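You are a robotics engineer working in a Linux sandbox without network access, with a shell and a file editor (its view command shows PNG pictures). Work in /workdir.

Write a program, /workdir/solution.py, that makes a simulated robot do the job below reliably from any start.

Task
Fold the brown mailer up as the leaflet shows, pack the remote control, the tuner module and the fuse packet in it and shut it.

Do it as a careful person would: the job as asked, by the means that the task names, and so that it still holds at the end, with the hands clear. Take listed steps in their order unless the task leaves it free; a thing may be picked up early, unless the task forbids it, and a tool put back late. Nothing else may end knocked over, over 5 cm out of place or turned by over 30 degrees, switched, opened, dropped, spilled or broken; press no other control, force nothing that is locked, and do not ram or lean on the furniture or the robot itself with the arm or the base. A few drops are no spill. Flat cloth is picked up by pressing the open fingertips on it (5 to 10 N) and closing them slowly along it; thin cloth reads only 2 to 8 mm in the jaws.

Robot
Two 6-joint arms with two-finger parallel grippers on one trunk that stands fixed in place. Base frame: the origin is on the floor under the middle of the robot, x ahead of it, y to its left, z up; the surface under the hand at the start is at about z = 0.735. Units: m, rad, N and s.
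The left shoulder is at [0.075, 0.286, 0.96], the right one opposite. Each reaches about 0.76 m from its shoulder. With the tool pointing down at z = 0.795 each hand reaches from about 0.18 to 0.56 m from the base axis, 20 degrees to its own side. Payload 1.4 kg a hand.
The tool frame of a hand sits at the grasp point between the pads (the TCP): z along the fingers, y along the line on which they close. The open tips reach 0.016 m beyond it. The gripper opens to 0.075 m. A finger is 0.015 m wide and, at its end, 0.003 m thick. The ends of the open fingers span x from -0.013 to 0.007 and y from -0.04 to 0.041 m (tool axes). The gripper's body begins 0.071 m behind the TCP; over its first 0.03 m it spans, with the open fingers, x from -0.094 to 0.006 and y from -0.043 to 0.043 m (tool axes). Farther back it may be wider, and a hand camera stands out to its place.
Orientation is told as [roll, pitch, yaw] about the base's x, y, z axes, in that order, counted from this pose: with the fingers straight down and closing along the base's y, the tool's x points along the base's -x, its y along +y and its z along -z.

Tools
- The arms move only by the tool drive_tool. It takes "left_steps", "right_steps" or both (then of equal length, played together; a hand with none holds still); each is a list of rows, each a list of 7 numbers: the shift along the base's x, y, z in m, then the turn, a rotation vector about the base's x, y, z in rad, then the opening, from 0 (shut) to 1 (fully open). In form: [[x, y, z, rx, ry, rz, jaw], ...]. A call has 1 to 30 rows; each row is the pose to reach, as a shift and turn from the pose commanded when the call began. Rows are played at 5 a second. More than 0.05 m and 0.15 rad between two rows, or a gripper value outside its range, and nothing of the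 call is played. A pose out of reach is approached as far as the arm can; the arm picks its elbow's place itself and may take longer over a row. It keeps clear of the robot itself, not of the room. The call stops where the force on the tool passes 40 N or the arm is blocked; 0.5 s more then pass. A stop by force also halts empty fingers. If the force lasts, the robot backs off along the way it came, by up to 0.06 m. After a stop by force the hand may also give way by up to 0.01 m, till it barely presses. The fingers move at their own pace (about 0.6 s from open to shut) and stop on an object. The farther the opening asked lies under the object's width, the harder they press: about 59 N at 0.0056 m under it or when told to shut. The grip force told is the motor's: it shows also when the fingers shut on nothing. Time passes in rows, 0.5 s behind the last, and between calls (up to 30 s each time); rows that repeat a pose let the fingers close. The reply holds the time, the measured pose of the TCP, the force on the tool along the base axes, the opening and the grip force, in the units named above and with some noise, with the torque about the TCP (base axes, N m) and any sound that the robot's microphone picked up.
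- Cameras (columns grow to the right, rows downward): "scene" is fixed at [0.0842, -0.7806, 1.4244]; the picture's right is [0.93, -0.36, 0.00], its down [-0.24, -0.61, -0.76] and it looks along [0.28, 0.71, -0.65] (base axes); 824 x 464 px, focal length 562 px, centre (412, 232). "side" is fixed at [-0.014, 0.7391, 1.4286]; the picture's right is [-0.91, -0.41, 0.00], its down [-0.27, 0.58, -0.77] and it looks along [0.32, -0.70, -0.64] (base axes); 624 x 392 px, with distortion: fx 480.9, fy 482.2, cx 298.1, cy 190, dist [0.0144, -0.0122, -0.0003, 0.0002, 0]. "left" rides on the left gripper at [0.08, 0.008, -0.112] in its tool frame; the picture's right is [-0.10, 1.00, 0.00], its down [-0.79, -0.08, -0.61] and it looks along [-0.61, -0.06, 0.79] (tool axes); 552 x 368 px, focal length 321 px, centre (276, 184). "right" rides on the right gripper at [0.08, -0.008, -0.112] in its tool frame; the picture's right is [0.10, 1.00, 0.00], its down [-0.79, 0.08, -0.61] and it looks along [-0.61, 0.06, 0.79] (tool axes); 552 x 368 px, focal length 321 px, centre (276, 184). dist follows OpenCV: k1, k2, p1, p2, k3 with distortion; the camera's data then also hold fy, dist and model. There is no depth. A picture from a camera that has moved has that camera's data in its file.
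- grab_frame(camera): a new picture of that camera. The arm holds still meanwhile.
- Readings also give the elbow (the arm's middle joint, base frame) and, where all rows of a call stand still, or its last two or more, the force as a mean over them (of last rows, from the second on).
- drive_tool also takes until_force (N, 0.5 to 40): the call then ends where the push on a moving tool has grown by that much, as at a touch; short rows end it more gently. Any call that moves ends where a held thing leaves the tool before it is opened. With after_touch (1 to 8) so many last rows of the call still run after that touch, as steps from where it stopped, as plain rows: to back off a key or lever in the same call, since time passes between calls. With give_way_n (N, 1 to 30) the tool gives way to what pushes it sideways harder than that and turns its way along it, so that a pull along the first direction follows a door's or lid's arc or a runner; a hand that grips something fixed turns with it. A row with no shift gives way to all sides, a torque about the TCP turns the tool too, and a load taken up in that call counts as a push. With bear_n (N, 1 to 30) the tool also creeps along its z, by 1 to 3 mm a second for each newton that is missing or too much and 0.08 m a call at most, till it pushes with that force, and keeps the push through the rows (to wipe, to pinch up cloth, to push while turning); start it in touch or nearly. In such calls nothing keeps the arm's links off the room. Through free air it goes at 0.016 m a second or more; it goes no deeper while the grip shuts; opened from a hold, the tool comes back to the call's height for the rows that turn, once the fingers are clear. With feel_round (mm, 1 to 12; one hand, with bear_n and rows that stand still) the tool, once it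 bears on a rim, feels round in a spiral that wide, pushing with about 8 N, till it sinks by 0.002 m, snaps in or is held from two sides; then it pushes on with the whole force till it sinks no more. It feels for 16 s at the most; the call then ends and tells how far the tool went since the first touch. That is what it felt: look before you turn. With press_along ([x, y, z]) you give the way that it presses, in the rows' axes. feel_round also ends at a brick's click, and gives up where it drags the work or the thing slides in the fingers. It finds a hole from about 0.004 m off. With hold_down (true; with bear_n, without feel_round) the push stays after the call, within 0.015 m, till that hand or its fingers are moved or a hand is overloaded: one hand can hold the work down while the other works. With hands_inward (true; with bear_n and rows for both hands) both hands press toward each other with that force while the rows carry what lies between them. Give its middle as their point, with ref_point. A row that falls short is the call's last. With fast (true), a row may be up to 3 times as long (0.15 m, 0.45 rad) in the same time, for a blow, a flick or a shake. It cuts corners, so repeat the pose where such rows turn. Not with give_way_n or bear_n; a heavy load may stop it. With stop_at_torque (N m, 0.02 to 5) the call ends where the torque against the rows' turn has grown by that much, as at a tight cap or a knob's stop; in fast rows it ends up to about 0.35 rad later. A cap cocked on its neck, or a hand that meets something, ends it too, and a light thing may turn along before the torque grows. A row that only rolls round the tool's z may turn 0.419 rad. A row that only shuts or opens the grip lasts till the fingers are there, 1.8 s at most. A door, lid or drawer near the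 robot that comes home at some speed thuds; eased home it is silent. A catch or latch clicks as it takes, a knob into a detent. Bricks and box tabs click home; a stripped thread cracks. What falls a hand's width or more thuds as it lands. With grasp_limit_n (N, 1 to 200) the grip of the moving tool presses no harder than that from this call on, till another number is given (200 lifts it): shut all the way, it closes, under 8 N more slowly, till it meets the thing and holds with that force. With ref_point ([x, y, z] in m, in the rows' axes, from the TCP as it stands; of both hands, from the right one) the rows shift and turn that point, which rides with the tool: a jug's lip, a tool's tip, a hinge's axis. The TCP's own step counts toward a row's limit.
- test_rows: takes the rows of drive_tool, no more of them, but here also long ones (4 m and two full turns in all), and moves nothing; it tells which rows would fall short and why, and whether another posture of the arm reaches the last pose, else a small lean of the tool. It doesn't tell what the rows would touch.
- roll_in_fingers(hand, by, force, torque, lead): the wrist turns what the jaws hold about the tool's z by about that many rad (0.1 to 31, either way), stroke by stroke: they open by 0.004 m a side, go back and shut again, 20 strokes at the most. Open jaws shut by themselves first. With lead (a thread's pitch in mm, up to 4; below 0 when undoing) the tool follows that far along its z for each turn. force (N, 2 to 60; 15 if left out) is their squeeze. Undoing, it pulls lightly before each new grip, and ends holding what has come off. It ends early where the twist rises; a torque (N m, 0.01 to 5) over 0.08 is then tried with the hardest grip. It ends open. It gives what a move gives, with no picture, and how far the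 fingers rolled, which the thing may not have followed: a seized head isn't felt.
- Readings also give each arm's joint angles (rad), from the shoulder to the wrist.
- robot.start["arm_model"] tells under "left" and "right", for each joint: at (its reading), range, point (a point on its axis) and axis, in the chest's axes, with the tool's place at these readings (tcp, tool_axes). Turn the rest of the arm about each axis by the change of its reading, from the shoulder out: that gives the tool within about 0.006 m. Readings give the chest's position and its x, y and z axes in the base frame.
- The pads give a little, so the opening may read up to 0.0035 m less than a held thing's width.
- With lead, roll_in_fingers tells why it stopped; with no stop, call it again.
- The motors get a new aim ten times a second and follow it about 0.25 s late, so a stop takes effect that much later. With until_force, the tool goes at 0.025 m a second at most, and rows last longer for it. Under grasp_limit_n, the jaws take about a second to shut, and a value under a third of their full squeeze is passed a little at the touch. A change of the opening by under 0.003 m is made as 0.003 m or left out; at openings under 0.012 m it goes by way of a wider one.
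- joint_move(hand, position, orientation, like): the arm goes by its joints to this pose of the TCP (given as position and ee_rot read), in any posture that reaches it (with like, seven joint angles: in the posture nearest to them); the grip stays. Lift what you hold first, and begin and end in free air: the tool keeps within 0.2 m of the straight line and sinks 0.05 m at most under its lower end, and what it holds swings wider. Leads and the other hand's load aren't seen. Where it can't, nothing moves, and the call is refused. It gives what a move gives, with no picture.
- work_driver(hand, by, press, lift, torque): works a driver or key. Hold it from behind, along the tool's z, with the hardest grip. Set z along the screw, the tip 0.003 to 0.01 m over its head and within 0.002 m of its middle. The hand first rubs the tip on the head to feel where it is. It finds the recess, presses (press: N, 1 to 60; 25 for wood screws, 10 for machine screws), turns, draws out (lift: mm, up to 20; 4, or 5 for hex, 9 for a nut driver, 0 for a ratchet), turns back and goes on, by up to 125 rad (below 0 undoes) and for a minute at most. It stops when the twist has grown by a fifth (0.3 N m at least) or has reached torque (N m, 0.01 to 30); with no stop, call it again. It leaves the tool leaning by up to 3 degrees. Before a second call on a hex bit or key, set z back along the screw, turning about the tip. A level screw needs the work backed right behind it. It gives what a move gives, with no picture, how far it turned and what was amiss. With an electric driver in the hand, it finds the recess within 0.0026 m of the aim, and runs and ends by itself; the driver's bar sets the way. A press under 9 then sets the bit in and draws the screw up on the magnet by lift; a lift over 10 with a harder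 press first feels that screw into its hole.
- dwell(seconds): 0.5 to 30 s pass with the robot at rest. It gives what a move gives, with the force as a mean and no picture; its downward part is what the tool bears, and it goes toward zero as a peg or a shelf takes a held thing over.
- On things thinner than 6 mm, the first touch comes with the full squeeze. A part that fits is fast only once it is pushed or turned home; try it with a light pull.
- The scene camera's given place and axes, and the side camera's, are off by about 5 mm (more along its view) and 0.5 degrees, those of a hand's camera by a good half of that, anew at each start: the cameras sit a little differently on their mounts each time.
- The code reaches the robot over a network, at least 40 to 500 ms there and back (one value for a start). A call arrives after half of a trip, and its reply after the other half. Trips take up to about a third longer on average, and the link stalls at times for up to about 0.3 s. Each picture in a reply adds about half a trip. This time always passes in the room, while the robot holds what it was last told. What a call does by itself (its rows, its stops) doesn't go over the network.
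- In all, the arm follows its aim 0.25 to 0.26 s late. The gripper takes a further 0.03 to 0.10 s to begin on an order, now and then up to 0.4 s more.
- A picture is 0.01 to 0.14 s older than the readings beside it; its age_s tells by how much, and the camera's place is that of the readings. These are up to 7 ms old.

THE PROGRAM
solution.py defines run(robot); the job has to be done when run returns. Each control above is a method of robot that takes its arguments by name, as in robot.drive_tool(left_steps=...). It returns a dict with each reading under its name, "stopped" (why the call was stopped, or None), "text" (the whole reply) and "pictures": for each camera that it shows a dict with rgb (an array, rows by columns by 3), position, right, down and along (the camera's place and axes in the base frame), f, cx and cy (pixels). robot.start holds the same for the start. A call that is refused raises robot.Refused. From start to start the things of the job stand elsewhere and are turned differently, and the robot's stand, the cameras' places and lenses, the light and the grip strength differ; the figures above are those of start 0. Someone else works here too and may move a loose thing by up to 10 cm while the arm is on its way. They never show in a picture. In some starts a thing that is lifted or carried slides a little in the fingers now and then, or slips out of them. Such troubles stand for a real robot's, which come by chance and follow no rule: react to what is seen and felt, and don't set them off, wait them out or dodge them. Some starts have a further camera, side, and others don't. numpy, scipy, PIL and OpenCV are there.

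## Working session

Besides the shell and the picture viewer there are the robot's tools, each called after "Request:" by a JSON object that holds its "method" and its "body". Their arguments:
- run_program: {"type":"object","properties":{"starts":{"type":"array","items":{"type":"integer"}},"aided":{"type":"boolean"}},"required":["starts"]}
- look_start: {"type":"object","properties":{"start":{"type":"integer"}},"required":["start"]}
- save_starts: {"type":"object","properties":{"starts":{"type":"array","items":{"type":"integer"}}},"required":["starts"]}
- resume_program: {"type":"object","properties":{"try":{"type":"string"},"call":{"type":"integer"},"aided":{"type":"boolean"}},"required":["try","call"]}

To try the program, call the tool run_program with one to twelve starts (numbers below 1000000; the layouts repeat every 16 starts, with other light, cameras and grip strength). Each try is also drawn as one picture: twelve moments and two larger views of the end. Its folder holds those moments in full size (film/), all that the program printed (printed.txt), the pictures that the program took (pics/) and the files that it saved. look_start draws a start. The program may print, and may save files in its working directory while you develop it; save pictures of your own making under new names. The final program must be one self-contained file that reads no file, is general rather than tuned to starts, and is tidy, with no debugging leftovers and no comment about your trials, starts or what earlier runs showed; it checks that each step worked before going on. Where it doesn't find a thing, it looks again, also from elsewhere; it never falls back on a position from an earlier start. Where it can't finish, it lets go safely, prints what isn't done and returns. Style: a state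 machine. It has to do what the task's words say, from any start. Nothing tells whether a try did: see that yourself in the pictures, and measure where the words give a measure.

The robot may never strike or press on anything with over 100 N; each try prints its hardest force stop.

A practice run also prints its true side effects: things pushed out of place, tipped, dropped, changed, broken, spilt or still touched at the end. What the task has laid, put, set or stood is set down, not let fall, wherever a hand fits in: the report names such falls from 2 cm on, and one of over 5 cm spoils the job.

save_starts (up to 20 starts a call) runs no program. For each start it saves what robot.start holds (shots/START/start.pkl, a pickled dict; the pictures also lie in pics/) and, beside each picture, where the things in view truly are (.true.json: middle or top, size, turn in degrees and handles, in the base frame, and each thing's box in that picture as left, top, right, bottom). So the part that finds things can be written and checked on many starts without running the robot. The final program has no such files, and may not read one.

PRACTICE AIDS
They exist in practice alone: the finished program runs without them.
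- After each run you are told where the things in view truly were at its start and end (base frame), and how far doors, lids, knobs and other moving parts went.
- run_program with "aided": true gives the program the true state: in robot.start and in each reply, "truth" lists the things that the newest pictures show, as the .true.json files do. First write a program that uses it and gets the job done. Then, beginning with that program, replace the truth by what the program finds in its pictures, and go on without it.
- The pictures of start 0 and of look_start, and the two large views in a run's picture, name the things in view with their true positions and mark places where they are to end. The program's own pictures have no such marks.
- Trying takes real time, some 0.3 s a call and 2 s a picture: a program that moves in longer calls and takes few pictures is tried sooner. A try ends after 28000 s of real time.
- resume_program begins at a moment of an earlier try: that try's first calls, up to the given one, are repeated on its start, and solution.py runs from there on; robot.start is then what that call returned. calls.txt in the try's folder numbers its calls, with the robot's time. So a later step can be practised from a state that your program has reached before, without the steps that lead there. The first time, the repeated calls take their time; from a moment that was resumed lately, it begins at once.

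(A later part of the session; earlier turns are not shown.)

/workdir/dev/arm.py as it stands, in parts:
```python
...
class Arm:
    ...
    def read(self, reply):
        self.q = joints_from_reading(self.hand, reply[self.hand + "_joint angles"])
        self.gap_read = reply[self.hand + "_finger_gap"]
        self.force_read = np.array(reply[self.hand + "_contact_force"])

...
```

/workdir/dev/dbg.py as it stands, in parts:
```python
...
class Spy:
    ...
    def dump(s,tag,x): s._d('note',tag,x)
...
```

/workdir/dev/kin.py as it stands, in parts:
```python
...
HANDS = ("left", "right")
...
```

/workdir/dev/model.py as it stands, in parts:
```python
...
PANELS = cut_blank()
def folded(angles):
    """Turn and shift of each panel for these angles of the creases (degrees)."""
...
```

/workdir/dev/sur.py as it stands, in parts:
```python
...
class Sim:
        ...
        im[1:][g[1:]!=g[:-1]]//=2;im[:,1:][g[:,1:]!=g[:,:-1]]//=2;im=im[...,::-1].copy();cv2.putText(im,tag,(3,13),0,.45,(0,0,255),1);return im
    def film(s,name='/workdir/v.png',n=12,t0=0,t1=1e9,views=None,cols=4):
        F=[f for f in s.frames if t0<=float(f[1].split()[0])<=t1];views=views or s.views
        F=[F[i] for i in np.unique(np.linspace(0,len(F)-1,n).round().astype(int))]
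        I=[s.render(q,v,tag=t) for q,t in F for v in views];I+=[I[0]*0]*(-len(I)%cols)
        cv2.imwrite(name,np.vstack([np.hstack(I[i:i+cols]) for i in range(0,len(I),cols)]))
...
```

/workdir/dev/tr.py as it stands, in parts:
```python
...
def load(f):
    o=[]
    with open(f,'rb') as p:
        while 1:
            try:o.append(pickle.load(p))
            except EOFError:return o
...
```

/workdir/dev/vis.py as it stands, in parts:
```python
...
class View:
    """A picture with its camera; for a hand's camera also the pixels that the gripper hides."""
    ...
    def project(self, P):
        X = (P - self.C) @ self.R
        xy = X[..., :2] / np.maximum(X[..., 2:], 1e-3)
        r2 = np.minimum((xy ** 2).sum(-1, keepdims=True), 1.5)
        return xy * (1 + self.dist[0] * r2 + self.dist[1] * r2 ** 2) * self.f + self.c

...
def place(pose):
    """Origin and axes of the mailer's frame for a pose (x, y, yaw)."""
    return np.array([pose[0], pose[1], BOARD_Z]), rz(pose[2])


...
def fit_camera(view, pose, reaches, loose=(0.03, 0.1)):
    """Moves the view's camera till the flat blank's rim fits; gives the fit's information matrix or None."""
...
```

```bash
cd /workdir/dev; cat kin.py model.py vis.py
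```

```text
import re

import cv2
import numpy as np
from scipy.spatial.transform import Rotation as Rot

HANDS = ("left", "right")
SIDE = {"left": 1.0, "right": -1.0}
DOWN = np.diag([-1.0, 1.0, -1.0])
WRIST_TO_TCP = np.array([0.044, 0.0, 0.1663])
Q_LOW = np.array([-2.58, -1.535, -1.15, -3.106, -1.535, -2.059])
Q_HIGH = np.array([2.58, 2.059, 1.483, -0.035, 1.535, 2.059])


def rx(a):
    c, s = np.cos(a), np.sin(a)
    return np.array([[1, 0, 0], [0, c, -s], [0, s, c]])


def ry(a):
    c, s = np.cos(a), np.sin(a)
    return np.array([[c, 0, s], [0, 1, 0], [-s, 0, c]])


def rz(a):
    c, s = np.cos(a), np.sin(a)
    return np.array([[c, -s, 0], [s, c, 0], [0, 0, 1]])


def rexp(v):
    return cv2.Rodrigues(np.asarray(v, float))[0]


def rlog(R):
    v = np.array([R[2, 1] - R[1, 2], R[0, 2] - R[2, 0], R[1, 0] - R[0, 1]]) / 2
    sine = np.linalg.norm(v)
    return v * np.arctan2(sine, (np.trace(R) - 1) / 2) / sine if sine > 1e-12 else v


def unit(v):
    v = np.asarray(v, float)
    return v / np.linalg.norm(v)


def joints_from_reading(hand, a):
    s = SIDE[hand]
    return np.array([-s * a[0], a[1], a[3] - np.pi / 2, a[4] - np.pi / 2, s * (a[5] - np.pi / 2), s * a[6]])


def chain(hand, q):
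    """Points and axes of the six joints, and the tool's position and axes."""
    R1 = rz(q[0])
    p1 = np.array([0.06, 0.3 * SIDE[hand], 0.96])
    p2 = p1 + 0.02 * R1[:, 0]
    p3 = p2 + R1 @ ry(q[1]) @ [0, 0, 0.264]
    p4 = p3 + R1 @ ry(q[1] + q[2]) @ [0.245, 0, 0.06]
    R4 = R1 @ ry(q[1] + q[2] + q[3])
    p5 = p4 - 0.074 * R4[:, 2]
    R5 = R4 @ rx(q[4])
    R = R5 @ rz(q[5]) @ DOWN
    axes = np.array([R1[:, 2], R1[:, 1], R1[:, 1], R1[:, 1], R4[:, 0], R5[:, 2]])
    return np.array([p1, p2, p3, p4, p5, p5]), axes, p5 + R @ WRIST_TO_TCP, R


def fk(hand, q):
    return chain(hand, q)[2:]


def ik(hand, p, R):
    """Joint angles for a TCP pose, or None where the arm is too short for it."""
    w = p - R @ WRIST_TO_TCP - [0.06, 0.3 * SIDE[hand], 0.96]
    q1 = np.arctan2(w[1], w[0])
    M = rz(-q1) @ R @ DOWN
    q5 = -np.arcsin(np.clip(M[1, 2], -1, 1))
    pitch = np.arctan2(M[0, 2], M[2, 2])
    q6 = np.arctan2(M[1, 0], M[1, 1])
    r = np.hypot(w[0], w[1]) - 0.02 + 0.074 * np.sin(pitch)
    z = w[2] + 0.074 * np.cos(pitch)
    upper, fore, d = 0.264, np.hypot(0.245, 0.06), np.hypot(r, z)
    if not 0.1 < d < upper + fore - 0.002:
        return None
    bend = np.arccos((d * d - upper ** 2 - fore ** 2) / (2 * upper * fore))
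    q2 = np.arctan2(r, z) - np.arctan2(fore * np.sin(bend), upper + fore * np.cos(bend))
    q3 = bend - np.arctan2(0.245, 0.06)
    return np.array([q1, q2, q3, pitch - q2 - q3, q5, q6])


def gravity_torque(points, axes, R):
    """Torque of the arm's own weight about each joint."""
    links = ((1.47, (points[1] + points[2]) / 2), (0.98, (points[2] + points[3]) / 2),
             (0.47, 0.3 * points[3] + 0.7 * points[4]), (0.9, points[4] + 0.06 * R[:, 2]))
    torque = np.zeros(6)
    for j in range(1, 5):
        lever = sum(m * (c - points[j]) for m, c in links[j - 1:])
        torque[j] = 9.81 * (lever[0] * axes[j, 1] - lever[1] * axes[j, 0])
    return torque


def tool(z, x):
    """Tool axes with the fingers along z and the camera's side toward x."""
    z = unit(z)
    x = unit(np.asarray(x, float) - z * np.dot(x, z))
    return np.array([x, np.cross(z, x), z]).T


# ---------------------------------------------------------------- the mailer's panels
def cut_blank():
    """Each panel of the flat blank: its parent, a point and the axis of its crease, and its outline."""
    def whole(half):
        return half + [(x, -y) for x, y in half[::-1]]

    panels = {
        "base": (None, (0, 0), (0, 1), whole([(-56.5, 98), (56.5, 98)])),
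        "front": ("base", (-56.5, 0), (0, 1), whole([(-116, 4), (-121, 9.5), (-127, 11), (-127, 95), (-56.5, 95)])),
        "back": ("base", (56.5, 0), (0, -1), whole([(56.5, 95), (127, 95)])),
        "lid": ("back", (127, 0), (0, -1), whole([(127, 87), (237, 87)])),
        "flap": ("lid", (237, 0), (0, -1), whole([(237, 83), (283, 83), (295, 78), (301, 65)]))}
    for hand, s in SIDE.items():
        ear = [(59, 95), (59, 143), (62, 146), (109, 146), (124, 121), (124, 95)]
        for name, parent, outline in (
                ("front ear", "front", [(-x, y) for x, y in ear[::-1]]),
                ("back ear", "back", ear),
                ("wing", "lid", [(129, 87), (131.5, 102), (138, 115), (155, 135), (176, 149), (207, 149), (230, 87)]),
                ("outer", "base", [(-57, 98), (-57, 169), (57, 169), (57, 98)]),
                ("top", hand + " outer", [(-52.7, 169), (-52.7, 176), (52.7, 176), (52.7, 169)]),
                ("inner", hand + " top", [(-52.7, 176), (-50, 245), (50, 245), (52.7, 176)])):
            panels[f"{hand} {name}"] = (parent, (0, s * outline[0][1]), (s, 0), [(x, s * y) for x, y in outline][::int(s)])
    return {name: (parent, np.array([*point, 1.5]) / 1000, np.array([*axis, 0.0]),
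                   np.array([(x, y, 1.5) for x, y in outline]) / 1000)
            for name, (parent, point, axis, outline) in panels.items()}


PANELS = cut_blank()


def folded(angles):
    """Turn and shift of each panel for these angles of the creases (degrees)."""
    frames = {None: (np.eye(3), np.zeros(3))}
    for name, (parent, point, axis, _) in PANELS.items():
        R, t = frames[parent]
        turn = rexp(axis * np.radians(angles.get(name, 0.0)))
        frames[name] = (R @ turn, t + R @ (point - turn @ point))
    return frames


def on(panel, point, angles):
    """Where a point of the flat blank gets to with its panel."""
    R, t = folded(angles)[panel]
    return R @ point + t


# ---------------------------------------------------------------- pictures of the flat blank
from scipy.ndimage import gaussian_filter1d
from scipy.optimize import least_squares

BOARD_Z = 0.746
CARD = 0.003
OUTLINE = 1e-3 * np.array([
    (-127, 11), (-127, 95), (-124, 95), (-124, 121), (-109, 146), (-62, 146), (-59, 143), (-59, 98), (-57, 98),
    (-57, 169), (-52.7, 169), (-52.7, 176), (-50, 244), (-39, 244), (-38, 247), (-20, 247), (-19, 244), (19, 244),
    (20, 247), (38, 247), (39, 244), (50, 244), (52.7, 176), (52.7, 169), (57, 169), (57, 98), (59, 98), (59, 143),
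    (62, 146), (109, 146), (124, 121), (124, 95), (127, 95), (129, 88), (131.5, 102), (138, 115), (155, 135),
    (176, 149), (207, 149), (230, 87), (237, 87), (237, 83), (283, 83), (295, 78), (301, 65), (301, 0)])
FINGER = 1e-3 * np.array([(8, 0, 15), (-6, 0, 15), (8, 2, 15), (-6, 2, 15), (10, 23, -53), (10, 23, -75),
                          (10, 0, -75), (-60, 0, -75), (-60, 23, -75)])
PALM = 1e-3 * np.array([(x, y, z) for x in (12, -94) for y in (-62, 62) for z in (-64, -100)])
SEEN_TIP = np.array([0.0055, 0.0380, 0.0125])


class View:
    """A picture with its camera; for a hand's camera also the pixels that the gripper hides."""

    def __init__(self, picture):
        self.rgb = picture["rgb"]
        self.C = np.array(picture["position"], float)
        u, _, v = np.linalg.svd(np.array([picture["right"], picture["down"], picture["along"]], float).T)
        self.R = u @ v
        self.f = np.array([picture["f"], picture.get("fy", picture["f"])], float)
        self.c = np.array([picture["cx"], picture["cy"]], float) - 0.5
        self.dist = np.array(picture.get("dist", np.zeros(5)), float)
        self.smooth = cv2.GaussianBlur(self.rgb.astype(np.float32), (0, 0), 0.7)
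        self.brown = self.smooth[..., 0] - self.smooth[..., 2]
        self.free = np.ones(self.rgb.shape[:2], np.float32)

    def project(self, P):
        X = (P - self.C) @ self.R
        xy = X[..., :2] / np.maximum(X[..., 2:], 1e-3)
        r2 = np.minimum((xy ** 2).sum(-1, keepdims=True), 1.5)
        return xy * (1 + self.dist[0] * r2 + self.dist[1] * r2 ** 2) * self.f + self.c

    def ray(self, uv):
        xy = (np.asarray(uv, float) - self.c) / self.f
        return np.concatenate([xy, np.ones_like(xy[..., :1])], -1) @ self.R.T

    @staticmethod
    def sample(image, uv):
        return cv2.remap(image, np.clip(uv, -1e4, 1e4).astype(np.float32), None, cv2.INTER_LINEAR)

    def hide(self, points, margin):
        hull = cv2.convexHull(np.clip(self.project(points), -5e3, 5e3).round().astype(np.int32))
        cv2.fillConvexPoly(self.free, hull, 0)
        cv2.polylines(self.free, [hull], True, 0, 2 * margin)

    def hide_gripper(self, p, R, gap, margin):
        for s in (1, -1):
            self.hide(((FINGER + [0, gap / 2, 0]) * [1, s, 1]) @ R.T + p, margin)
        self.hide(PALM @ R.T + p, margin)


def outline_points():
    """Points along the flat blank's rim with their outward normals, without the narrow cuts."""
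    points, normals = [], []
    for s in (1, -1):
        rim = OUTLINE * [1, s]
        for a, b in zip(rim[:-1], rim[1:]):
            length, t = np.linalg.norm(b - a), unit(b - a)
            for u in np.arange(0.003, length - 0.002, 0.004):
                p = a + t * u
                if not (0.056 < abs(p[0]) < 0.0605 and abs(p[1]) < 0.152):
                    points.append([p[0], p[1], CARD])
                    normals.append([-s * t[1], s * t[0], 0])
    return np.array(points), np.array(normals)


RIM, RIM_NORMAL = outline_points()


def place(pose):
    """Origin and axes of the mailer's frame for a pose (x, y, yaw)."""
    return np.array([pose[0], pose[1], BOARD_Z]), rz(pose[2])


def search_blank(views, centre, reach, yaws):
    """Best pose of the flat blank within reach of centre, and how much of its rim shows there."""
    cell, half = 0.003, 112
    n = half + int(reach / cell)
    gx, gy = np.meshgrid(*[c + cell * np.arange(-n, n + 1) for c in centre], indexing="ij")
    ground = np.stack([gx, gy, np.full_like(gx, BOARD_Z + CARD)], -1)
    contrast = 0
    for view in views:
        uv = view.project(ground)
        free = (view.sample(view.free, uv) > 0.99).astype(np.float32)
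        tint = view.sample(view.brown / (view.smooth[..., 0] + 60), uv)
        around = cv2.GaussianBlur(tint * free, (0, 0), 4) / (cv2.GaussianBlur(free, (0, 0), 4) + 1e-4)
        contrast = contrast + np.tanh((tint - around) / 0.06) * free
    best = (-1, None)
    for yaw in yaws:
        rim = np.vstack([OUTLINE, OUTLINE[::-1] * [1, -1]]) @ rz(yaw)[:2, :2].T
        shape = np.zeros((2 * half + 1,) * 2, np.float32)
        cv2.fillPoly(shape, [((rim[:, ::-1] / cell + half) * 16).round().astype(np.int32)], 1, shift=4)
        shape -= cv2.GaussianBlur(shape, (0, 0), 3)
        score = cv2.matchTemplate(contrast, shape / np.abs(shape).sum(), cv2.TM_CCORR)
        i, j = np.unravel_index(score.argmax(), score.shape)
        if score[i, j] > best[0]:
            best = (score[i, j], np.array([gx[i + half, 0], gy[0, j + half], yaw]))
    return best[1], best[0]


def fit_camera(view, pose, reaches, loose=(0.03, 0.1)):
    """Moves the view's camera till the flat blank's rim fits; gives the fit's information matrix or None."""
    origin, B = place(pose)
    P, N = RIM @ B.T + origin, RIM_NORMAL @ B.T
    prior, moved = np.diag(np.repeat(loose, 3) ** -2.0), np.zeros(6)
    for reach in reaches:
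        uv = view.project(P)
        n = (view.project(P + 1e-4 * np.cross(N, [0, 0, 1])) - uv)[:, ::-1] * [1, -1]
        n /= np.linalg.norm(n, axis=1, keepdims=True) + 1e-12
        n *= np.sign(((view.project(P + 1e-4 * N) - uv) * n).sum(1, keepdims=True))
        s = np.arange(-reach - 1, reach + 1.01, 0.25)
        line = uv[:, None] + n[:, None] * s[:, None]
        free = view.sample(view.free, line) > 0.99
        free = cv2.erode(free.astype(np.uint8), np.ones((1, 13), np.uint8))
        drop = -4 * gaussian_filter1d(view.sample(view.brown, line), 2.5, axis=1, order=1) * free
        k = (drop * np.exp(-0.3 * (s / reach) ** 2)).argmax(1)
        strength, shown = drop[np.arange(len(k)), k], free[:, len(s) // 2] > 0
        if shown.sum() < 40:
            return None
        ok = shown & (np.abs(s[k]) < reach) & (strength > max(2.0, 0.4 * np.percentile(strength[shown], 75)))
        shifts = [np.broadcast_to(e, P.shape) for e in np.eye(3)] + [np.cross(e, P - view.C) for e in np.eye(3)]
        J = np.array([((view.project(P - 1e-5 * d) - uv) * n).sum(1) * 1e5 for d in shifts]).T[ok]
        miss, step, scale = s[k][ok], np.zeros(6), max(reach / 5, 0.5)
        for spread in (3, 2, 1, 1):
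            w = 1 / (1 + ((miss - J @ step) / (spread * scale)) ** 2) / (2.5 * scale) ** 2
            info = J.T @ (J * w[:, None]) + prior
            step = np.linalg.solve(info, J.T @ (w * miss) - prior @ moved)
        moved += step
        view.C, view.R = view.C + step[:3], rexp(step[3:]) @ view.R
    good = (np.abs(miss - J @ step) < 1.0).sum()
    return info if good > max(60, 0.4 * shown.sum()) else None


def find_tips(views, mount_p, mount_R):
    """Where a hand's camera sits in its tool frame, from the open fingertips in several of its pictures."""
    card = np.max([v.brown / np.percentile(v.brown, 90) for v in views], axis=0)
    view, rows, aims = views[0], [], []
    for s in (1, -1):
        tip = SEEN_TIP * [1, s, 1]
        X = (np.array([tip, tip + [-0.006, 0.002 * s, -0.02]]) - mount_p) @ mount_R
        near, root = X[:, :2] / X[:, 2:] * view.f + view.c
        t = unit(near - root)
        a, b = np.meshgrid(np.arange(-45, 30, 0.25), np.arange(-35, 35.1, 0.5), indexing="ij")
        uv = near + a[..., None] * t + b[..., None] * [t[1], -t[0]]
        patch = View.sample(card, uv)
        labels = cv2.connectedComponents((patch < 0.55 * np.median(patch[-120:])).astype(np.uint8))[1]
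        counts = np.bincount(labels[0], minlength=2)[1:]
        finger = labels == counts.argmax() + 1
        end = np.nonzero(finger.any(1))[0]
        if counts.max() == 0 or not 60 < end[-1] < len(patch) - 8:
            return None
        apex = uv[end[-1] - 6][finger[end[-1] - 6]].mean(0) + 1.5 * t
        d = unit(mount_R @ np.append((apex - view.c) / view.f, 1))
        rows.append(np.eye(3) - np.outer(d, d))
        aims.append(rows[-1] @ tip)
    found = np.linalg.lstsq(np.vstack(rows), np.concatenate(aims), rcond=None)[0]
    return found if np.linalg.norm(found - mount_p) < 0.014 else None
```

```bash
cd /workdir/dev; for f in dbg.py real.py seq.py runner.py mk.py ed.py st.py s1.py many.sh lg.sh tr.py tips.py mv.py; do echo "#### $f"; cat $f; done
```

```text
#### dbg.py


import pickle,time
SHORT={'front wall':'front','back wall':'back','lid':'lid','tuck flap':'flap'}
for h in HANDS: SHORT.update({h+' front ear':h+' front ear',h+' back ear':h+' back ear',h+' lid wing':h+' wing',h+' outer wall':h+' outer',h+' wall top':h+' top',h+' inner wall':h+' inner'})
class Spy:
    """Development wrapper: logs every call with the truth."""
    verbose=False
    def __init__(s,robot,f=None):
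        s._r=robot;s.start=robot.start;s.Refused=robot.Refused;s.f=f or open('log.txt','w');s.p=None if f else open('log.pkl','wb');s.T={};s.t=0;s.n=0;s._see(robot.start);s.shown={}
        s._d('start',{},robot.start)
    def _d(s,*x):
        if s.p: pickle.dump(x,s.p);s.p.flush()
    def _see(s,r):
        s.fresh={SHORT.get(t['name'].replace('brown mailer ',''),t['name']):t for t in r.get('truth',[])};s.T.update(s.fresh);s.t=r.get('t',s.t)
    def __getattr__(s,n):
        def f(**k):
            s.n+=1;r=getattr(s._r,n)(**k);s._see(r);s._d(n,k,r)
            if n not in('grab_frame','test_rows'):
                ex=[l for l in r['text'].split('\n') if not l.startswith(('t:','left_','right_','chest','stop')) and 'allow a turn' not in l]
                if s.verbose: s.say('   ',s.angles(),*[h[0]+mm(np.array(r[h+'_contact_force'])/1e3)+'%.0f'%(r[h+'_finger_gap']*1e3) for h in HANDS])
                if ex or r['stopped']: s.say('!',r['stopped'] or '',*ex)
            return r
        return f
    def say(s,*a): print('%.0f'%s.t,*a,file=s.f,flush=True)
    def dump(s,tag,x): s._d('note',tag,x)
    def angles(s):
        o=[]
        for k,t in s.T.items():
            if 'now' in t and abs(t['now']-s.shown.get(k,0))>2.5: s.shown[k]=t['now'];o.append((''.join(w[0] for w in k.split()) if ' ' in k else k)+'=%.0f'%t['now'])
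        return ' '.join(o)
    def pose(s): b=s.T['brown mailer'];return np.array([*b['centre'][:2],np.radians((b['yaw']+180)%180-90)])
def mm(v): return '('+','.join('%.0f'%(x*1e3) for x in v)+')'
def note(g,tag):
    r=g.robot;p=r.pose();b=r.T['brown mailer']
    r.say(tag,*[h[0]+mm(g.at(h)[0]-g.at(h,True)[0])+'F'+mm(g.arms[h].force_read/1e3) for h in HANDS],mm([*p[:2],b['centre'][2]-.747]),'%.0f'%np.degrees(p[2]),r.angles())
#### real.py


import inspect
class J(Job):
    side=False;cams=('scene','left','right')
    def find(s,n):t=s.rig.robot.T[n];return np.array(t['centre'][:2])+getattr(s,'offset',np.zeros(3))[:2],np.radians(t['yaw']+90)
    def see(s,expect={},**k):
        r=s.rig.robot;g=s.rig
        V={c:g.look(c) for c in s.cams+('side',)*s.side};r.dwell(seconds=.5)
        g.pose=r.pose()+s.offset;s.angles.update(expect);s.angles.update({k:t['now'] for k,t in r.fresh.items() if 'now' in t});tag=inspect.stack()[1].function;note(g,tag)
        r.dump('see',dict(tag=tag,fresh=list(r.fresh),pose=g.pose,angles=dict(s.angles),cams={c:(v.C,v.R) for c,v in V.items()},arms={h:(a.q,a.heading,a.errors,a.gap_read) for h,a in g.arms.items()}))
def begin(robot):
    r=Spy(robot);g=Rig(r);j=J(g);g.calibrate();j.side='side' in robot.start['pictures'];j.offset=g.pose-r.pose();r.say('offset',mm(j.offset))
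    return r,g,j,tuple((r.pose()[:2]*1e3).round().astype(int))
#### seq.py
STEPS=dict(
slide="""
j.H='left' if g.pose[1]>0 else 'right';j.W=OTHER[j.H];dx=min(.035,np.clip(g.pose[0],.355,.39)-g.pose[0])
if abs(dx)>.008:j.slide(dx);j.park(HANDS);j.see()""",
side1='j.hold(W,40,50);j.back_ear(H);j.pry_side(H);j.park(HANDS);j.see()',
side2='j.hold(H,58,48);j.back_ear(W);j.pry_side(W);j.park(W)',
front='j.front_wall(W)',
fear1='j.pinch_front(W);j.park(H);j.see();j.front_ear(H);j.park(H)',
fear2='j.go(W,Way(gap=.04,rows=2));j.park(W);j.see();j.pinch_front(H);j.see();j.front_ear(W);j.let_go(H);j.park(W)',
back='j.see();j.raise_back()',
span='j.span(W);j.let_go(H);j.see()',
roll1='j.lift_side(H);j.roll_side(H)',
press1='j.lock_side(H)',
roll2='j.let_go(W);j.see();j.lift_side(W);j.roll_side(W)',
press2='j.lock_side(W)',
free='j.go(HANDS,Way(at(14,94,22),gap=.04,rows=3),Way(at(0,97,95),across(4,34)));j.park(HANDS);j.see()',
centre='if np.hypot(g.pose[0]-LID_X,g.pose[1])>.03:j.centre()',
pack='[j.pack(n,i) for i,n in enumerate(THINGS)]',
flap='j.crease_flap(H)',
wings='j.crease_wings()',
wings2='j.flatten_wings(HANDS)',
tuck='j.tuck(H)',
shut='if j.angles["lid"]<88:j.press_lid(H)',
)
#### runner.py
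import traceback,base64
def run(robot):
    names=list(STEPS)
    if STATE:
        r=Spy(robot);g=Rig.__new__(Rig);g.robot=r;j=J(g);A,G,JJ,r.T,r.n=pickle.loads(base64.b64decode(STATE));g.__dict__.update(G);j.__dict__.update(JJ);g.arms={}
        for h in HANDS:g.arms[h]=Arm.__new__(Arm);g.arms[h].__dict__.update({'wanted':A[h]['command'],'unsure':False,**A[h]})
    else:
        r,g,j,key=begin(robot);j.key=key;j.park(HANDS,0)
    def save(n):r.dump('state',(n,r.n,base64.b64encode(pickle.dumps(({h:a.__dict__ for h,a in g.arms.items()},{k:v for k,v in g.__dict__.items() if k not in('robot','arms')},{k:v for k,v in j.__dict__.items() if k not in('rig','go')},r.T,r.n))).decode()))
    exec(PRE)
    try:
        for i in range(names.index(FIRST),names.index(LAST)+1):
            save(names[i]);r.say('==',names[i],r.n)
            exec(STEPS[names[i]],dict(globals(),r=r,g=g,j=j,H=getattr(j,'H',0),W=getattr(j,'W',0)))
        save('after '+LAST);r.say('== end',r.n)
    except Exception as e:
        r.say('TROUBLE',repr(e),[f.name for f in traceback.extract_tb(e.__traceback__)][2:]);j.see()
#### mk.py
"""mk.py FIRST LAST [RUN]: builds solution.py for these steps, resuming from the state that RUN saved."""
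import sys,os
from tr import load
a=sys.argv;state=None;exec(open('seq.py').read());names=list(STEPS)
if len(a)>3:
    n,k,state=next(x[2] for x in load(f'../runs/{a[3]}/log.pkl') if x[:2]==('note','state') and x[2][0] in(a[4:] or (a[1],'after '+names[names.index(a[1])-1])));print('call',k)
open('../solution.py','w').write(''.join(open(f+'.py').read() for f in 'kin model vis arm ops dbg real seq runner'.split())+f'FIRST,LAST,STATE={a[1]!r},{a[2]!r},{state!r}\nPRE={os.environ.get("PRE","")!r}\n')
#### ed.py
"""put('name', text): replaces a method in ops.py, or adds it at the end."""
import re
def put(text,f='/workdir/dev/ops.py'):
    s=open(f).read()
    for m in re.split(r'(?m)^(?=    def )',text.strip('\n')+'\n')[1:]:
        name=re.match(r'    def (\w+)',m).group(1);m=m.rstrip('\n')+'\n'
        k=re.search(r'(?ms)^    def %s\(.*?(?=\n    def |\n\n\S|\Z)'%name,s)
        s=s[:k.start()]+m+s[k.end():] if k else s.rstrip('\n')+'\n\n'+m
    open(f,'w').write(s)
def sub(a,b,f='/workdir/dev/ops.py'):
    s=open(f).read();assert a in s,a;open(f,'w').write(s.replace(a,b))
#### st.py
"""Runs the steps in the surrogate."""
from sur import *
import inspect,copy
for f in('vis','arm','ops','dbg'):exec(compile(open(f'/workdir/dev/{f}.py').read(),f,'exec'))
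class J(Job):
    noise=0
    def find(s,n):t=s.rig.robot.T[n];return np.array(t['centre'][:2])+getattr(s,'offset',np.zeros(3))[:2],np.radians(t['yaw']+90)
    def pry(s,hands,hinge,inward,*a,**k):
        Job.pry(s,hands,hinge,inward,*a,**k);sim=s.rig.robot._r
        if inward[0] and sim.angles()['front']<3:sim.setbox({'front':24});s.rig.robot.dwell(seconds=.2)
    def see(s,*a,**k):
        r=s.rig.robot;g=s.rig;N=r._r.rng.standard_normal
        g.pose=r.pose()+s.noise*N(3)*[1e-3,1e-3,.005];s.angles.update({k:t['now']+s.noise*N() for k,t in r.T.items() if 'now' in t});note(g,inspect.stack()[1].function)
def setup(n=0,noise=0,out=sys.stdout,**k):
    sim=Sim(n,**k);sim.every=.2;g=Rig(Spy(sim,out));j=J(g);j.noise=noise;g.pose=g.robot.pose()
    for h,a in g.arms.items():a.errors[6:9]=noise*1e-3*sim.rng.standard_normal(3);g.resync(h)
    j.park(HANDS,0)
    return sim,g,j
#### s1.py
"""s1.py LAYOUT FIRST LAST: runs these steps of seq.py in the surrogate, from the saved state before FIRST."""
from st import *
exec(open('/workdir/dev/seq.py').read())
n=int(sys.argv[1]);names=list(STEPS);a=names.index(sys.argv[2]) if len(sys.argv)>2 else 0;b=names.index(sys.argv[3]) if len(sys.argv)>3 else len(names)-1
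sim,g,j=setup(n,float(os.environ.get('NOISE',0)),seed=n)
MF=('qpos_spring','jnt_stiffness','dof_damping','actuator_forcerange');DF=('qpos','qvel','ctrl');SF=('cmd','gap','hist','peak','latched')
if a:
    M,D,t,Ss,g.arms,g.pose,jd=pickle.load(open(f'/tmp/st_{n}_{names[a]}.pkl','rb'));sim.d.time=t;sim.__dict__.update(Ss);j.__dict__.update(jd);sim.frames=[]
    for k in MF:getattr(sim.m,k)[:]=M[k]
    for k in DF:getattr(sim.d,k)[:]=D[k]
    g.take(g.robot.dwell(seconds=.1));g.robot.angles()
try:
    for i in range(a,b+1):
        exec(STEPS[names[i]],dict(globals(),H=getattr(j,'H',0),W=getattr(j,'W',0)))
        if i+1<len(names):pickle.dump(({k:getattr(sim.m,k).copy() for k in MF},{k:getattr(sim.d,k).copy() for k in DF},sim.d.time,{k:getattr(sim,k) for k in SF},g.arms,g.pose,{k:v for k,v in j.__dict__.items() if k not in('rig','go')}),open(f'/tmp/st_{n}_{names[i+1]}.pkl','wb'))
except Trouble as e:
    import traceback;print('TROUBLE',e,[f'{f.name}:{f.lineno}' for f in traceback.extract_tb(e.__traceback__) if f.filename=='ops'])
finally: pickle.dump(sim.frames,open(os.environ.get('FR','/tmp/frames.pkl'),'wb'))
#### many.sh
# many.sh "layouts" first last lines
for n in $1; do echo $n; done | xargs -P2 -I{} sh -c "OMP_NUM_THREADS=1 FR=/tmp/f{}.pkl python3 s1.py {} $2 $3 > /tmp/o{} 2>&1"
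for n in $1; do echo "-- $n"; sed -E 's/ l\([^)]*\)F\([^)]*\) r\([^)]*\)F\([^)]*\)//; s/TOUCH //; s/["{}'"'"']//g' /tmp/o$n | tail -n ${4:-99} | cut -c1-150; done
#### lg.sh
# lg.sh RUN [lines]: compact logs of all starts of a run
for d in /workdir/runs/$1*; do echo "-- $(basename $d)"; sed -E 's/ l\([^)]*\)F\([^)]*\) r\([^)]*\)F\([^)]*\)//; s/<module>/./; s/\(the readings.*//; s/; the commanded pose.*//' $d/log.txt | grep -v '==' | grep -vE '^[0-9]+ \. \([^)]*\) -?[0-9]+ $' | tail -n ${2:-99} | cut -c1-250; done
#### tr.py
import pickle,glob,sys,numpy as np
from kin import *
np.set_printoptions(precision=0,suppress=True,linewidth=200)
def load(f):
    o=[]
    with open(f,'rb') as p:
        while 1:
            try:o.append(pickle.load(p))
            except EOFError:return o
def calls(d):
    cmd={};q={}
    for n,k,r in load(d+'/log.pkl'):
        if n in('note','grab_frame','test_rows'):continue
        new={h:joints_from_reading(h,r[h+'_joint angles']) for h in HANDS}
        if n=='joint_move': cmd[k['hand']]=(np.array(k['position']),Rot.from_euler('xyz',k['orientation']).as_matrix()@DOWN)
        if n=='drive_tool':
            for h in HANDS:
                if h+'_steps' in k:
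                    p0,R0=cmd[h];P=[(p0+s[:3],rexp(s[3:6])@R0) for s in k[h+'_steps']]
                    bad=r['stopped'] or 'out of reach' in r['text']
                    if not bad: yield h,q[h],np.array([ik(h,*cmd[h])]+[ik(h,*x) for x in P]),new[h],r
                    cmd[h]=fk(h,new[h]) if bad else P[-1]
        q=new
if __name__=='__main__':
  for d in sys.argv[1:]:
    for h,q0,C,q1,r in calls(d):
        pts,ax,p,R=chain(h,q1)
        print('%3.0f'%r['t'],h[0],'cmd-q',(C[-1]-q1)*1e3,'last',(C[-1]-C[-2])*1e3,'moved',(q1-q0)*1e3,'g',gravity_torque(pts,ax,R)[1:5]*10,'z%.0f'%((p[2]-.761)*1e3),np.array(r['left_contact_force']),np.array(r['left_position'])*1e3)
#### tips.py
"""tips.py RUN t0 t1 [names]: calibrated fingertips in the box frame at each call."""
from tr import *
np.set_printoptions(precision=0)
S={'front':'front wall','back':'back wall','lid':'lid','flap':'tuck flap'}
for h in('left','right'):S.update({h[0]+k:h+' '+v for k,v in dict(fe='front ear',be='back ear',w='lid wing',o='outer wall',t='wall top',i='inner wall').items()})
a=sys.argv;see=None
for n,k,r in load('../runs/'+a[1].replace('s','_start')+'/log.pkl'):
    if n=='note' and k=='see':see=r
    if n=='drive_tool' and float(a[2])<=r['t']<=float(a[3]):
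        o=np.array([*see['pose'][:2],.746]);B=rz(see['pose'][2]);T={t['name'].replace('brown mailer ',''):t for t in r['truth']};print('%.0f'%r['t'],end=' ')
        for h in HANDS:
          if h+'_steps' in k:
            e=see['arms'][h][2];p,R=fk(h,joints_from_reading(h,r[h+'_joint angles'])+e[:6]);p=B.T@(p+e[6:9]+.015*R[:,2]-o);R=B.T@R
            print(h[0],'(%.0f,%.0f,%.0f)'%tuple(p*1e3),'p%.0f o%.0f'%(np.degrees(np.arctan2(R[0,2],-R[2,2])),np.degrees(np.arctan2(-SIDE[h]*R[1,2],-R[2,2]))),'g%.0f'%(r[h+'_finger_gap']*1e3),'F%.0f,%.0f,%.0f'%tuple(r[h+'_contact_force']),end=' ')
        print(*['%s=%.0f'%(x,T[S[x]]['now']) for x in a[4:] if S[x] in T],'stop'*bool(r['stopped']))
#### mv.py
"""mv.py RUN:t ...: the pictures of the look nearest to these times, one row each."""
from tr import *
rows=[];C={}
for a in sys.argv[1:]:
    d,T=a.split(':');d=d.replace('s','_start');P=[];t=0
    for n,k,r in C.setdefault(d,load('../runs/'+d+'/log.pkl')):
        if n=='grab_frame':P.append((t,k['camera'],r['pictures'][k['camera']]['rgb']))
        elif n!='note':t=r.get('t') or t
    row=[]
    for cam in('scene','left','right'):
        t,c,im=min((p for p in P if p[1]==cam),key=lambda p:abs(p[0]+1.5-float(T)))
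        im=cv2.resize(im[60:360,190:640] if cam=='scene' else im,(420,280),interpolation=cv2.INTER_AREA)[...,::-1];im=np.clip(im*(215/np.percentile(im,97)),0,255).astype(np.uint8).copy();cv2.putText(im,'%s %.0f %s'%(d[9:],t,c),(4,14),0,.5,(0,255,255),1);row.append(im)
    rows.append(np.hstack(row))
cv2.imwrite('../v.png',np.vstack(rows))
```

```bash
cd /workdir/dev; cat > ds.py <<'EOF'
"""Builds /tmp/ds/RUN.pkl: every look of a run with the truth."""
from tr import *
import os
os.makedirs('/tmp/ds',exist_ok=True)
for d in sys.argv[1:]:
    L=load(d+'/log.pkl');out=[];P={};t=0;step='';cal=[]
    for n,k,r in L:
        if n=='start':start={c:p for c,p in r['pictures'].items()}
        elif n=='grab_frame':
            P[k['camera']]=r['pictures'][k['camera']]
        elif n=='note' and k=='state':
            step=r[0]
            if step=='slide':
                import base64;S=pickle.loads(base64.b64decode(r[2]));pose0=S[1]['pose'];A=S[0]
        elif n=='note' and k=='see':out.append(dict(r,t=t,step=step,pics={c:P[c] for c in r['cams']}))
        elif n!='note':t=r.get('t',t)
    pickle.dump(dict(start=start,pose0=pose0,A=A,looks=out),open('/tmp/ds/'+os.path.basename(d).replace('_start','s')+'.pkl','wb'))
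    print(os.path.basename(d),len(out),list(start),np.round(start['scene']['position'],2).tolist(),out[-1]['step'])
EOF
python3 ds.py ../runs/030* ../runs/031*; python3 - <<'EOF'
import pickle
D=pickle.load(open('/tmp/ds/031s26.pkl','rb'))
print([(i,l['step'],l['tag'][:6]) for i,l in enumerate(D['looks'])])
EOF
df -h /tmp /workdir | tail -2; free -g
```

```text
030_start0 27 ['scene', 'right', 'left', 'side'] [0.08, -0.78, 1.42] press1
030_start1 32 ['scene', 'right', 'left', 'side'] [-0.07, 0.82, 1.66] press1
030_start10 26 ['scene', 'right', 'left', 'side'] [0.45, -0.89, 1.4] roll1
030_start15 2 ['scene', 'right', 'left', 'side'] [0.08, 0.9, 1.78] side1
030_start3 35 ['scene', 'right', 'left', 'side'] [-0.5, 1.15, 1.98] pack
030_start6 23 ['scene', 'right', 'left', 'side'] [0.08, -0.77, 1.43] clasp
031_start16 35 ['scene', 'right', 'left', 'side'] [0.13, 1.09, 1.63] tuck
031_start17 7 ['scene', 'right', 'left', 'side'] [0.04, -0.8, 1.38] side2
031_start18 23 ['scene', 'right', 'left', 'side'] [-0.01, 1.01, 1.59] back
031_start19 27 ['scene', 'right', 'left', 'side'] [-0.37, 0.84, 2.29] roll1
031_start22 17 ['scene', 'right', 'left', 'side'] [0.8, -0.42, 1.65] fear1
031_start26 40 ['scene', 'right', 'left', 'side'] [0.38, -0.84, 1.46] tuck
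031_start30 42 ['scene', 'right', 'left', 'side'] [0.84, -0.44, 1.66] shut
031_start31 23 ['scene', 'right', 'left', 'side'] [0.03, 0.7, 1.41] span
[(0, 'slide', '<modul'), (1, 'side1', 'back_e'), (2, 'side1', 'back_e'), (3, 'side1', 'pry_si'), (4, 'side1', '<modul'), (5, 'side2', 'back_e'), (6, 'side2', 'back_e'), (7, 'side2', 'pry_si'), (8, 'front', 'front_'), (9, 'front', 'front_'), (10, 'front', 'front_'), (11, 'fear1', '<modul'), (12, 'fear1', 'front_'), (13, 'fear2', '<modul'), (14, 'fear2', '<modul'), (15, 'fear2', 'front_'), (16, 'back', '<modul'), (17, 'back', 'raise_'), (18, 'back', 'raise_'), (19, 'span', 'span'), (20, 'span', 'span'), (21, 'span', '<modul'), (22, 'roll1', 'lift_s'), (23, 'roll1', 'roll_s'), (24, 'roll2', '<modul'), (25, 'roll2', 'lift_s'), (26, 'roll2', 'roll_s'), (27, 'free', '<modul'), (28, 'centre', 'centre'), (29, 'pack', 'pack'), (30, 'pack', 'pack'), (31, 'pack', 'pack'), (32, 'flap', 'crease'), (33, 'wings', 'crease'), (34, 'wings2', 'flatte'), (35, 'tuck', 'tuck'), (36, 'tuck', 'tuck'), (37, 'tuck', 'tuck'), (38, 'tuck', 'tuck'), (39, 'tuck', 'tuck')]
/dev/vda        252G  6.7G   75G   9% /
/dev/vda        252G  6.7G   75G   9% /
               total        used        free      shared  buff/cache   available
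Mem:               3           0           0           0           2           3
Swap:              0           0           0
```

```bash
cd /workdir/dev; cat > dv.py <<'EOF'
import pickle,sys,os,time
for f in 'kin model vis arm'.split():exec(compile(open(f'/workdir/dev/{f}.py').read(),f,'exec'))
_D={}
def DS(n):
    if n not in _D:
        _D.clear();D=_D[n]=pickle.load(open(f'/tmp/ds/{n}.pkl','rb'));D['fixed']={}
        for c in D['start']:
            if c not in HANDS:
                v=View(D['start'][c]);ok=fit_camera(v,D['pose0'],(8,6,4,3,2,2),(.008,.012));D['fixed'][c]=(v.C,v.R,ok is not None)
    return _D[n]
def views(n,i):
    D=DS(n);l=D['looks'][i];V={}
    for c,p in l['pics'].items():
        v=V[c]=View(p);v.C,v.R=l['cams'][c] if c in HANDS else D['fixed'][c][:2]
    return l,V
def draw(v,pose,angles,size=(400,267),crop=True,label='',lines=True):
    o,B=place(pose);F=folded(angles);im=v.rgb[...,::-1];H,W=im.shape[:2];x0,y0,w=0,0,W
    if crop:
        uv=v.project(o+np.array([[.03,0,.04]]))[0];w=v.f[0]*.5/np.linalg.norm(v.C-o);x0,y0=uv[0]-w/2,uv[1]-w/3
    k=size[0]/w;im=cv2.warpAffine(im,np.array([[k,0,-k*x0],[0,k,-k*y0]]),size,flags=cv2.INTER_CUBIC);im=np.clip(im*(215/np.percentile(im,97)),0,255).astype(np.uint8)
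    for name,(R,t) in F.items():
        if name and lines:
            P=(PANELS[name][3]@R.T+t)@B.T+o
            if ((P-v.C)@v.R[:,2]).min()>.02:cv2.polylines(im,[((v.project(P)-[x0,y0])*k*16).astype(np.int32)],True,(0,255,0),1,cv2.LINE_AA,4)
    cv2.putText(im,label,(3,13),0,.45,(0,255,255),1);return im
def grid(ims,n,f='/workdir/v.png'):
    ims=ims+[ims[0]*0]*(-len(ims)%n);cv2.imwrite(f,np.vstack([np.hstack(ims[i:i+n]) for i in range(0,len(ims),n)]))
if __name__=='__main__':
    ims=[]
    for a in sys.argv[1:]:
        n,I=a.split(':')
        for i in I.split(','):
            l,V=views(n,int(i));ims+=[draw(v,l['pose'],l['angles'],(345,230),c not in HANDS,f'{n} {i} {l["tag"]} {c}',not os.environ.get('RAW')) for c,v in V.items()]
    grid(ims,4)
EOF
python3 dv.py 031s26:1,3,4,8,11
```

```text
(no output)
```

View /workdir/v.png

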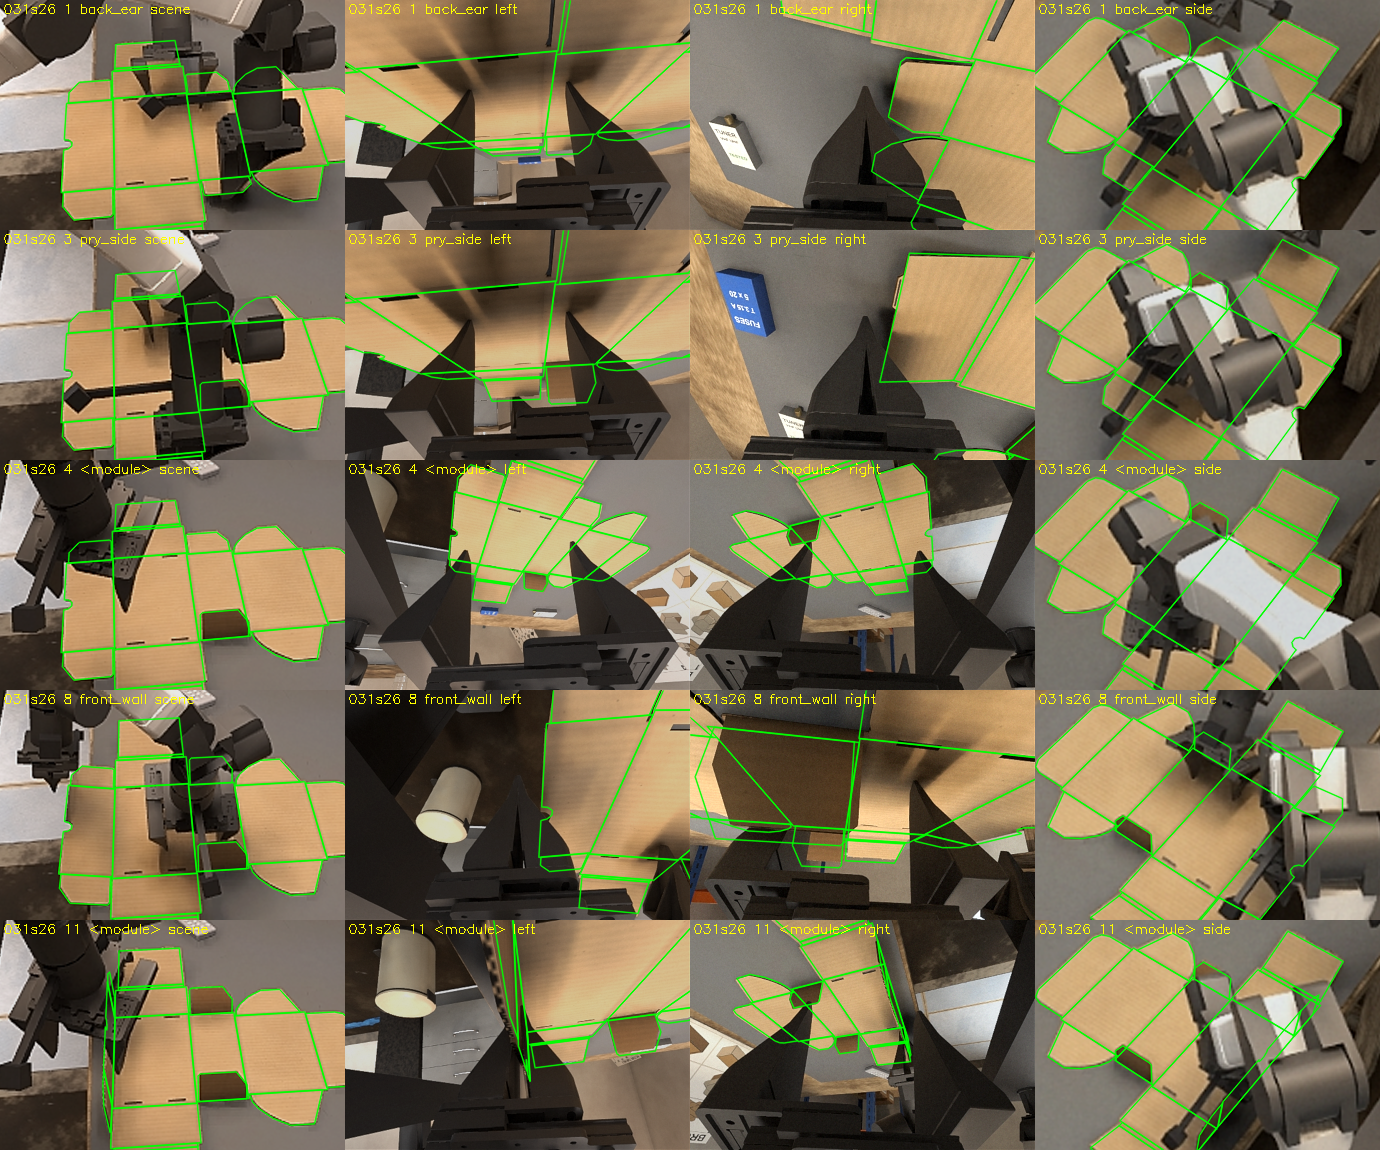

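```bash
cd /workdir/dev; RAW=1 python3 dv.py 031s26:16,18,21,22,25
```

```text
(no output)
```

View /workdir/v.png

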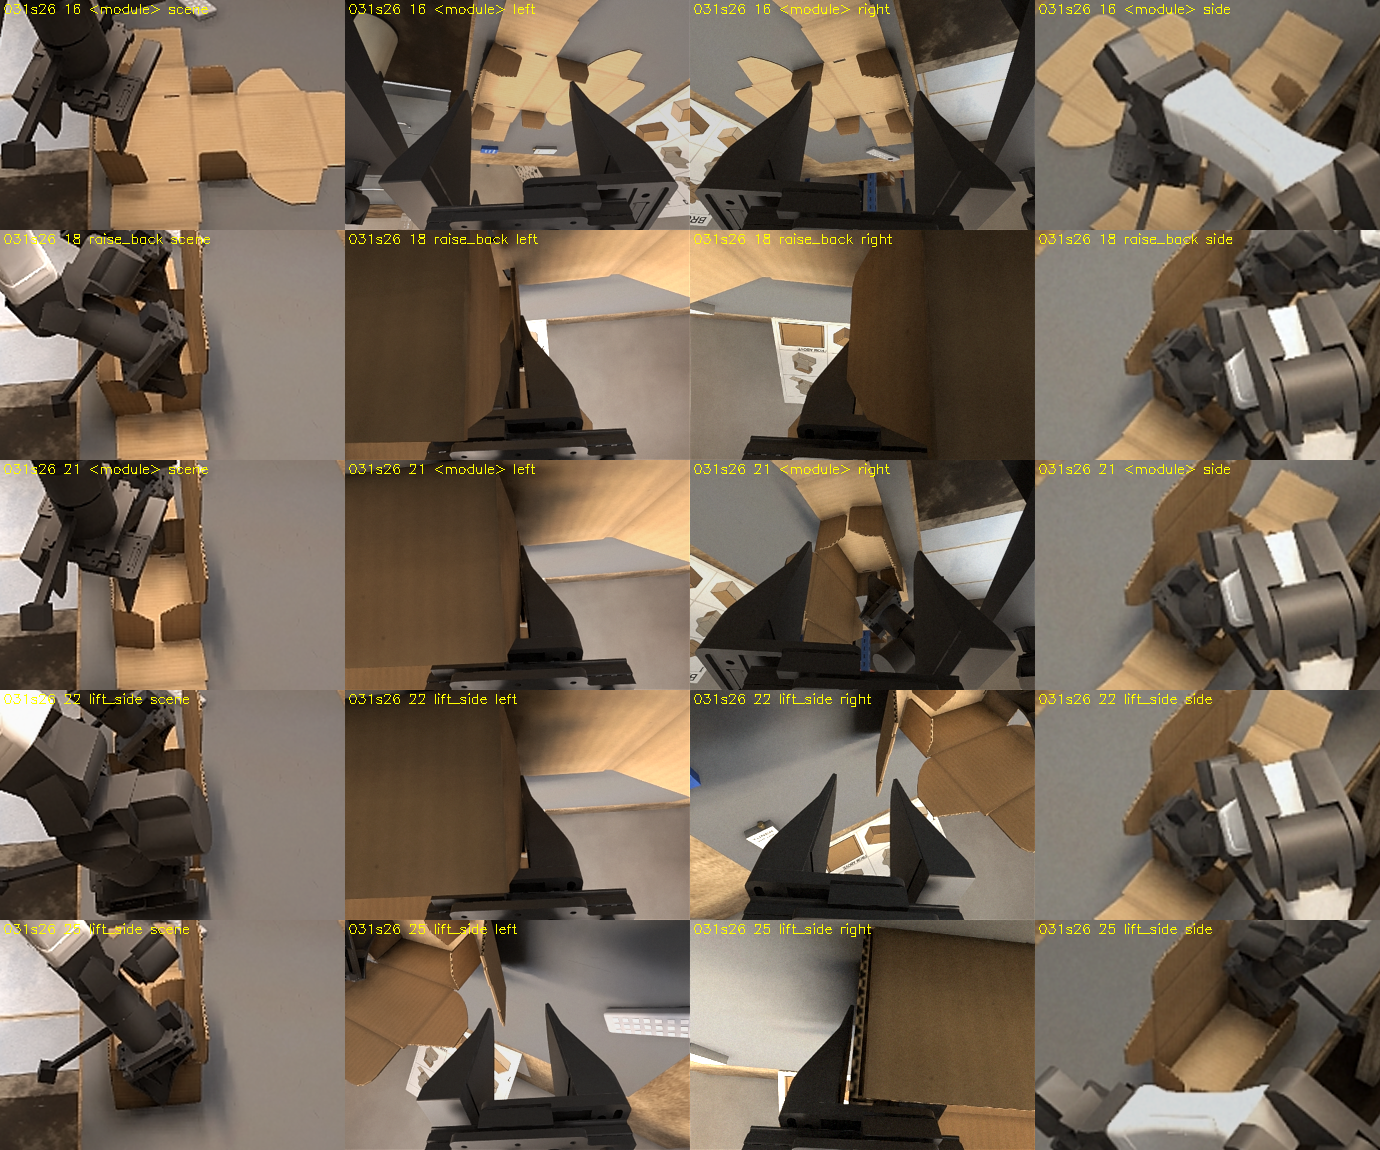

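```bash
cd /workdir/dev; RAW=1 python3 dv.py 031s26:27,31,33,34,39; cp ../v.png ../v2.png
```

```text
(no output)
```

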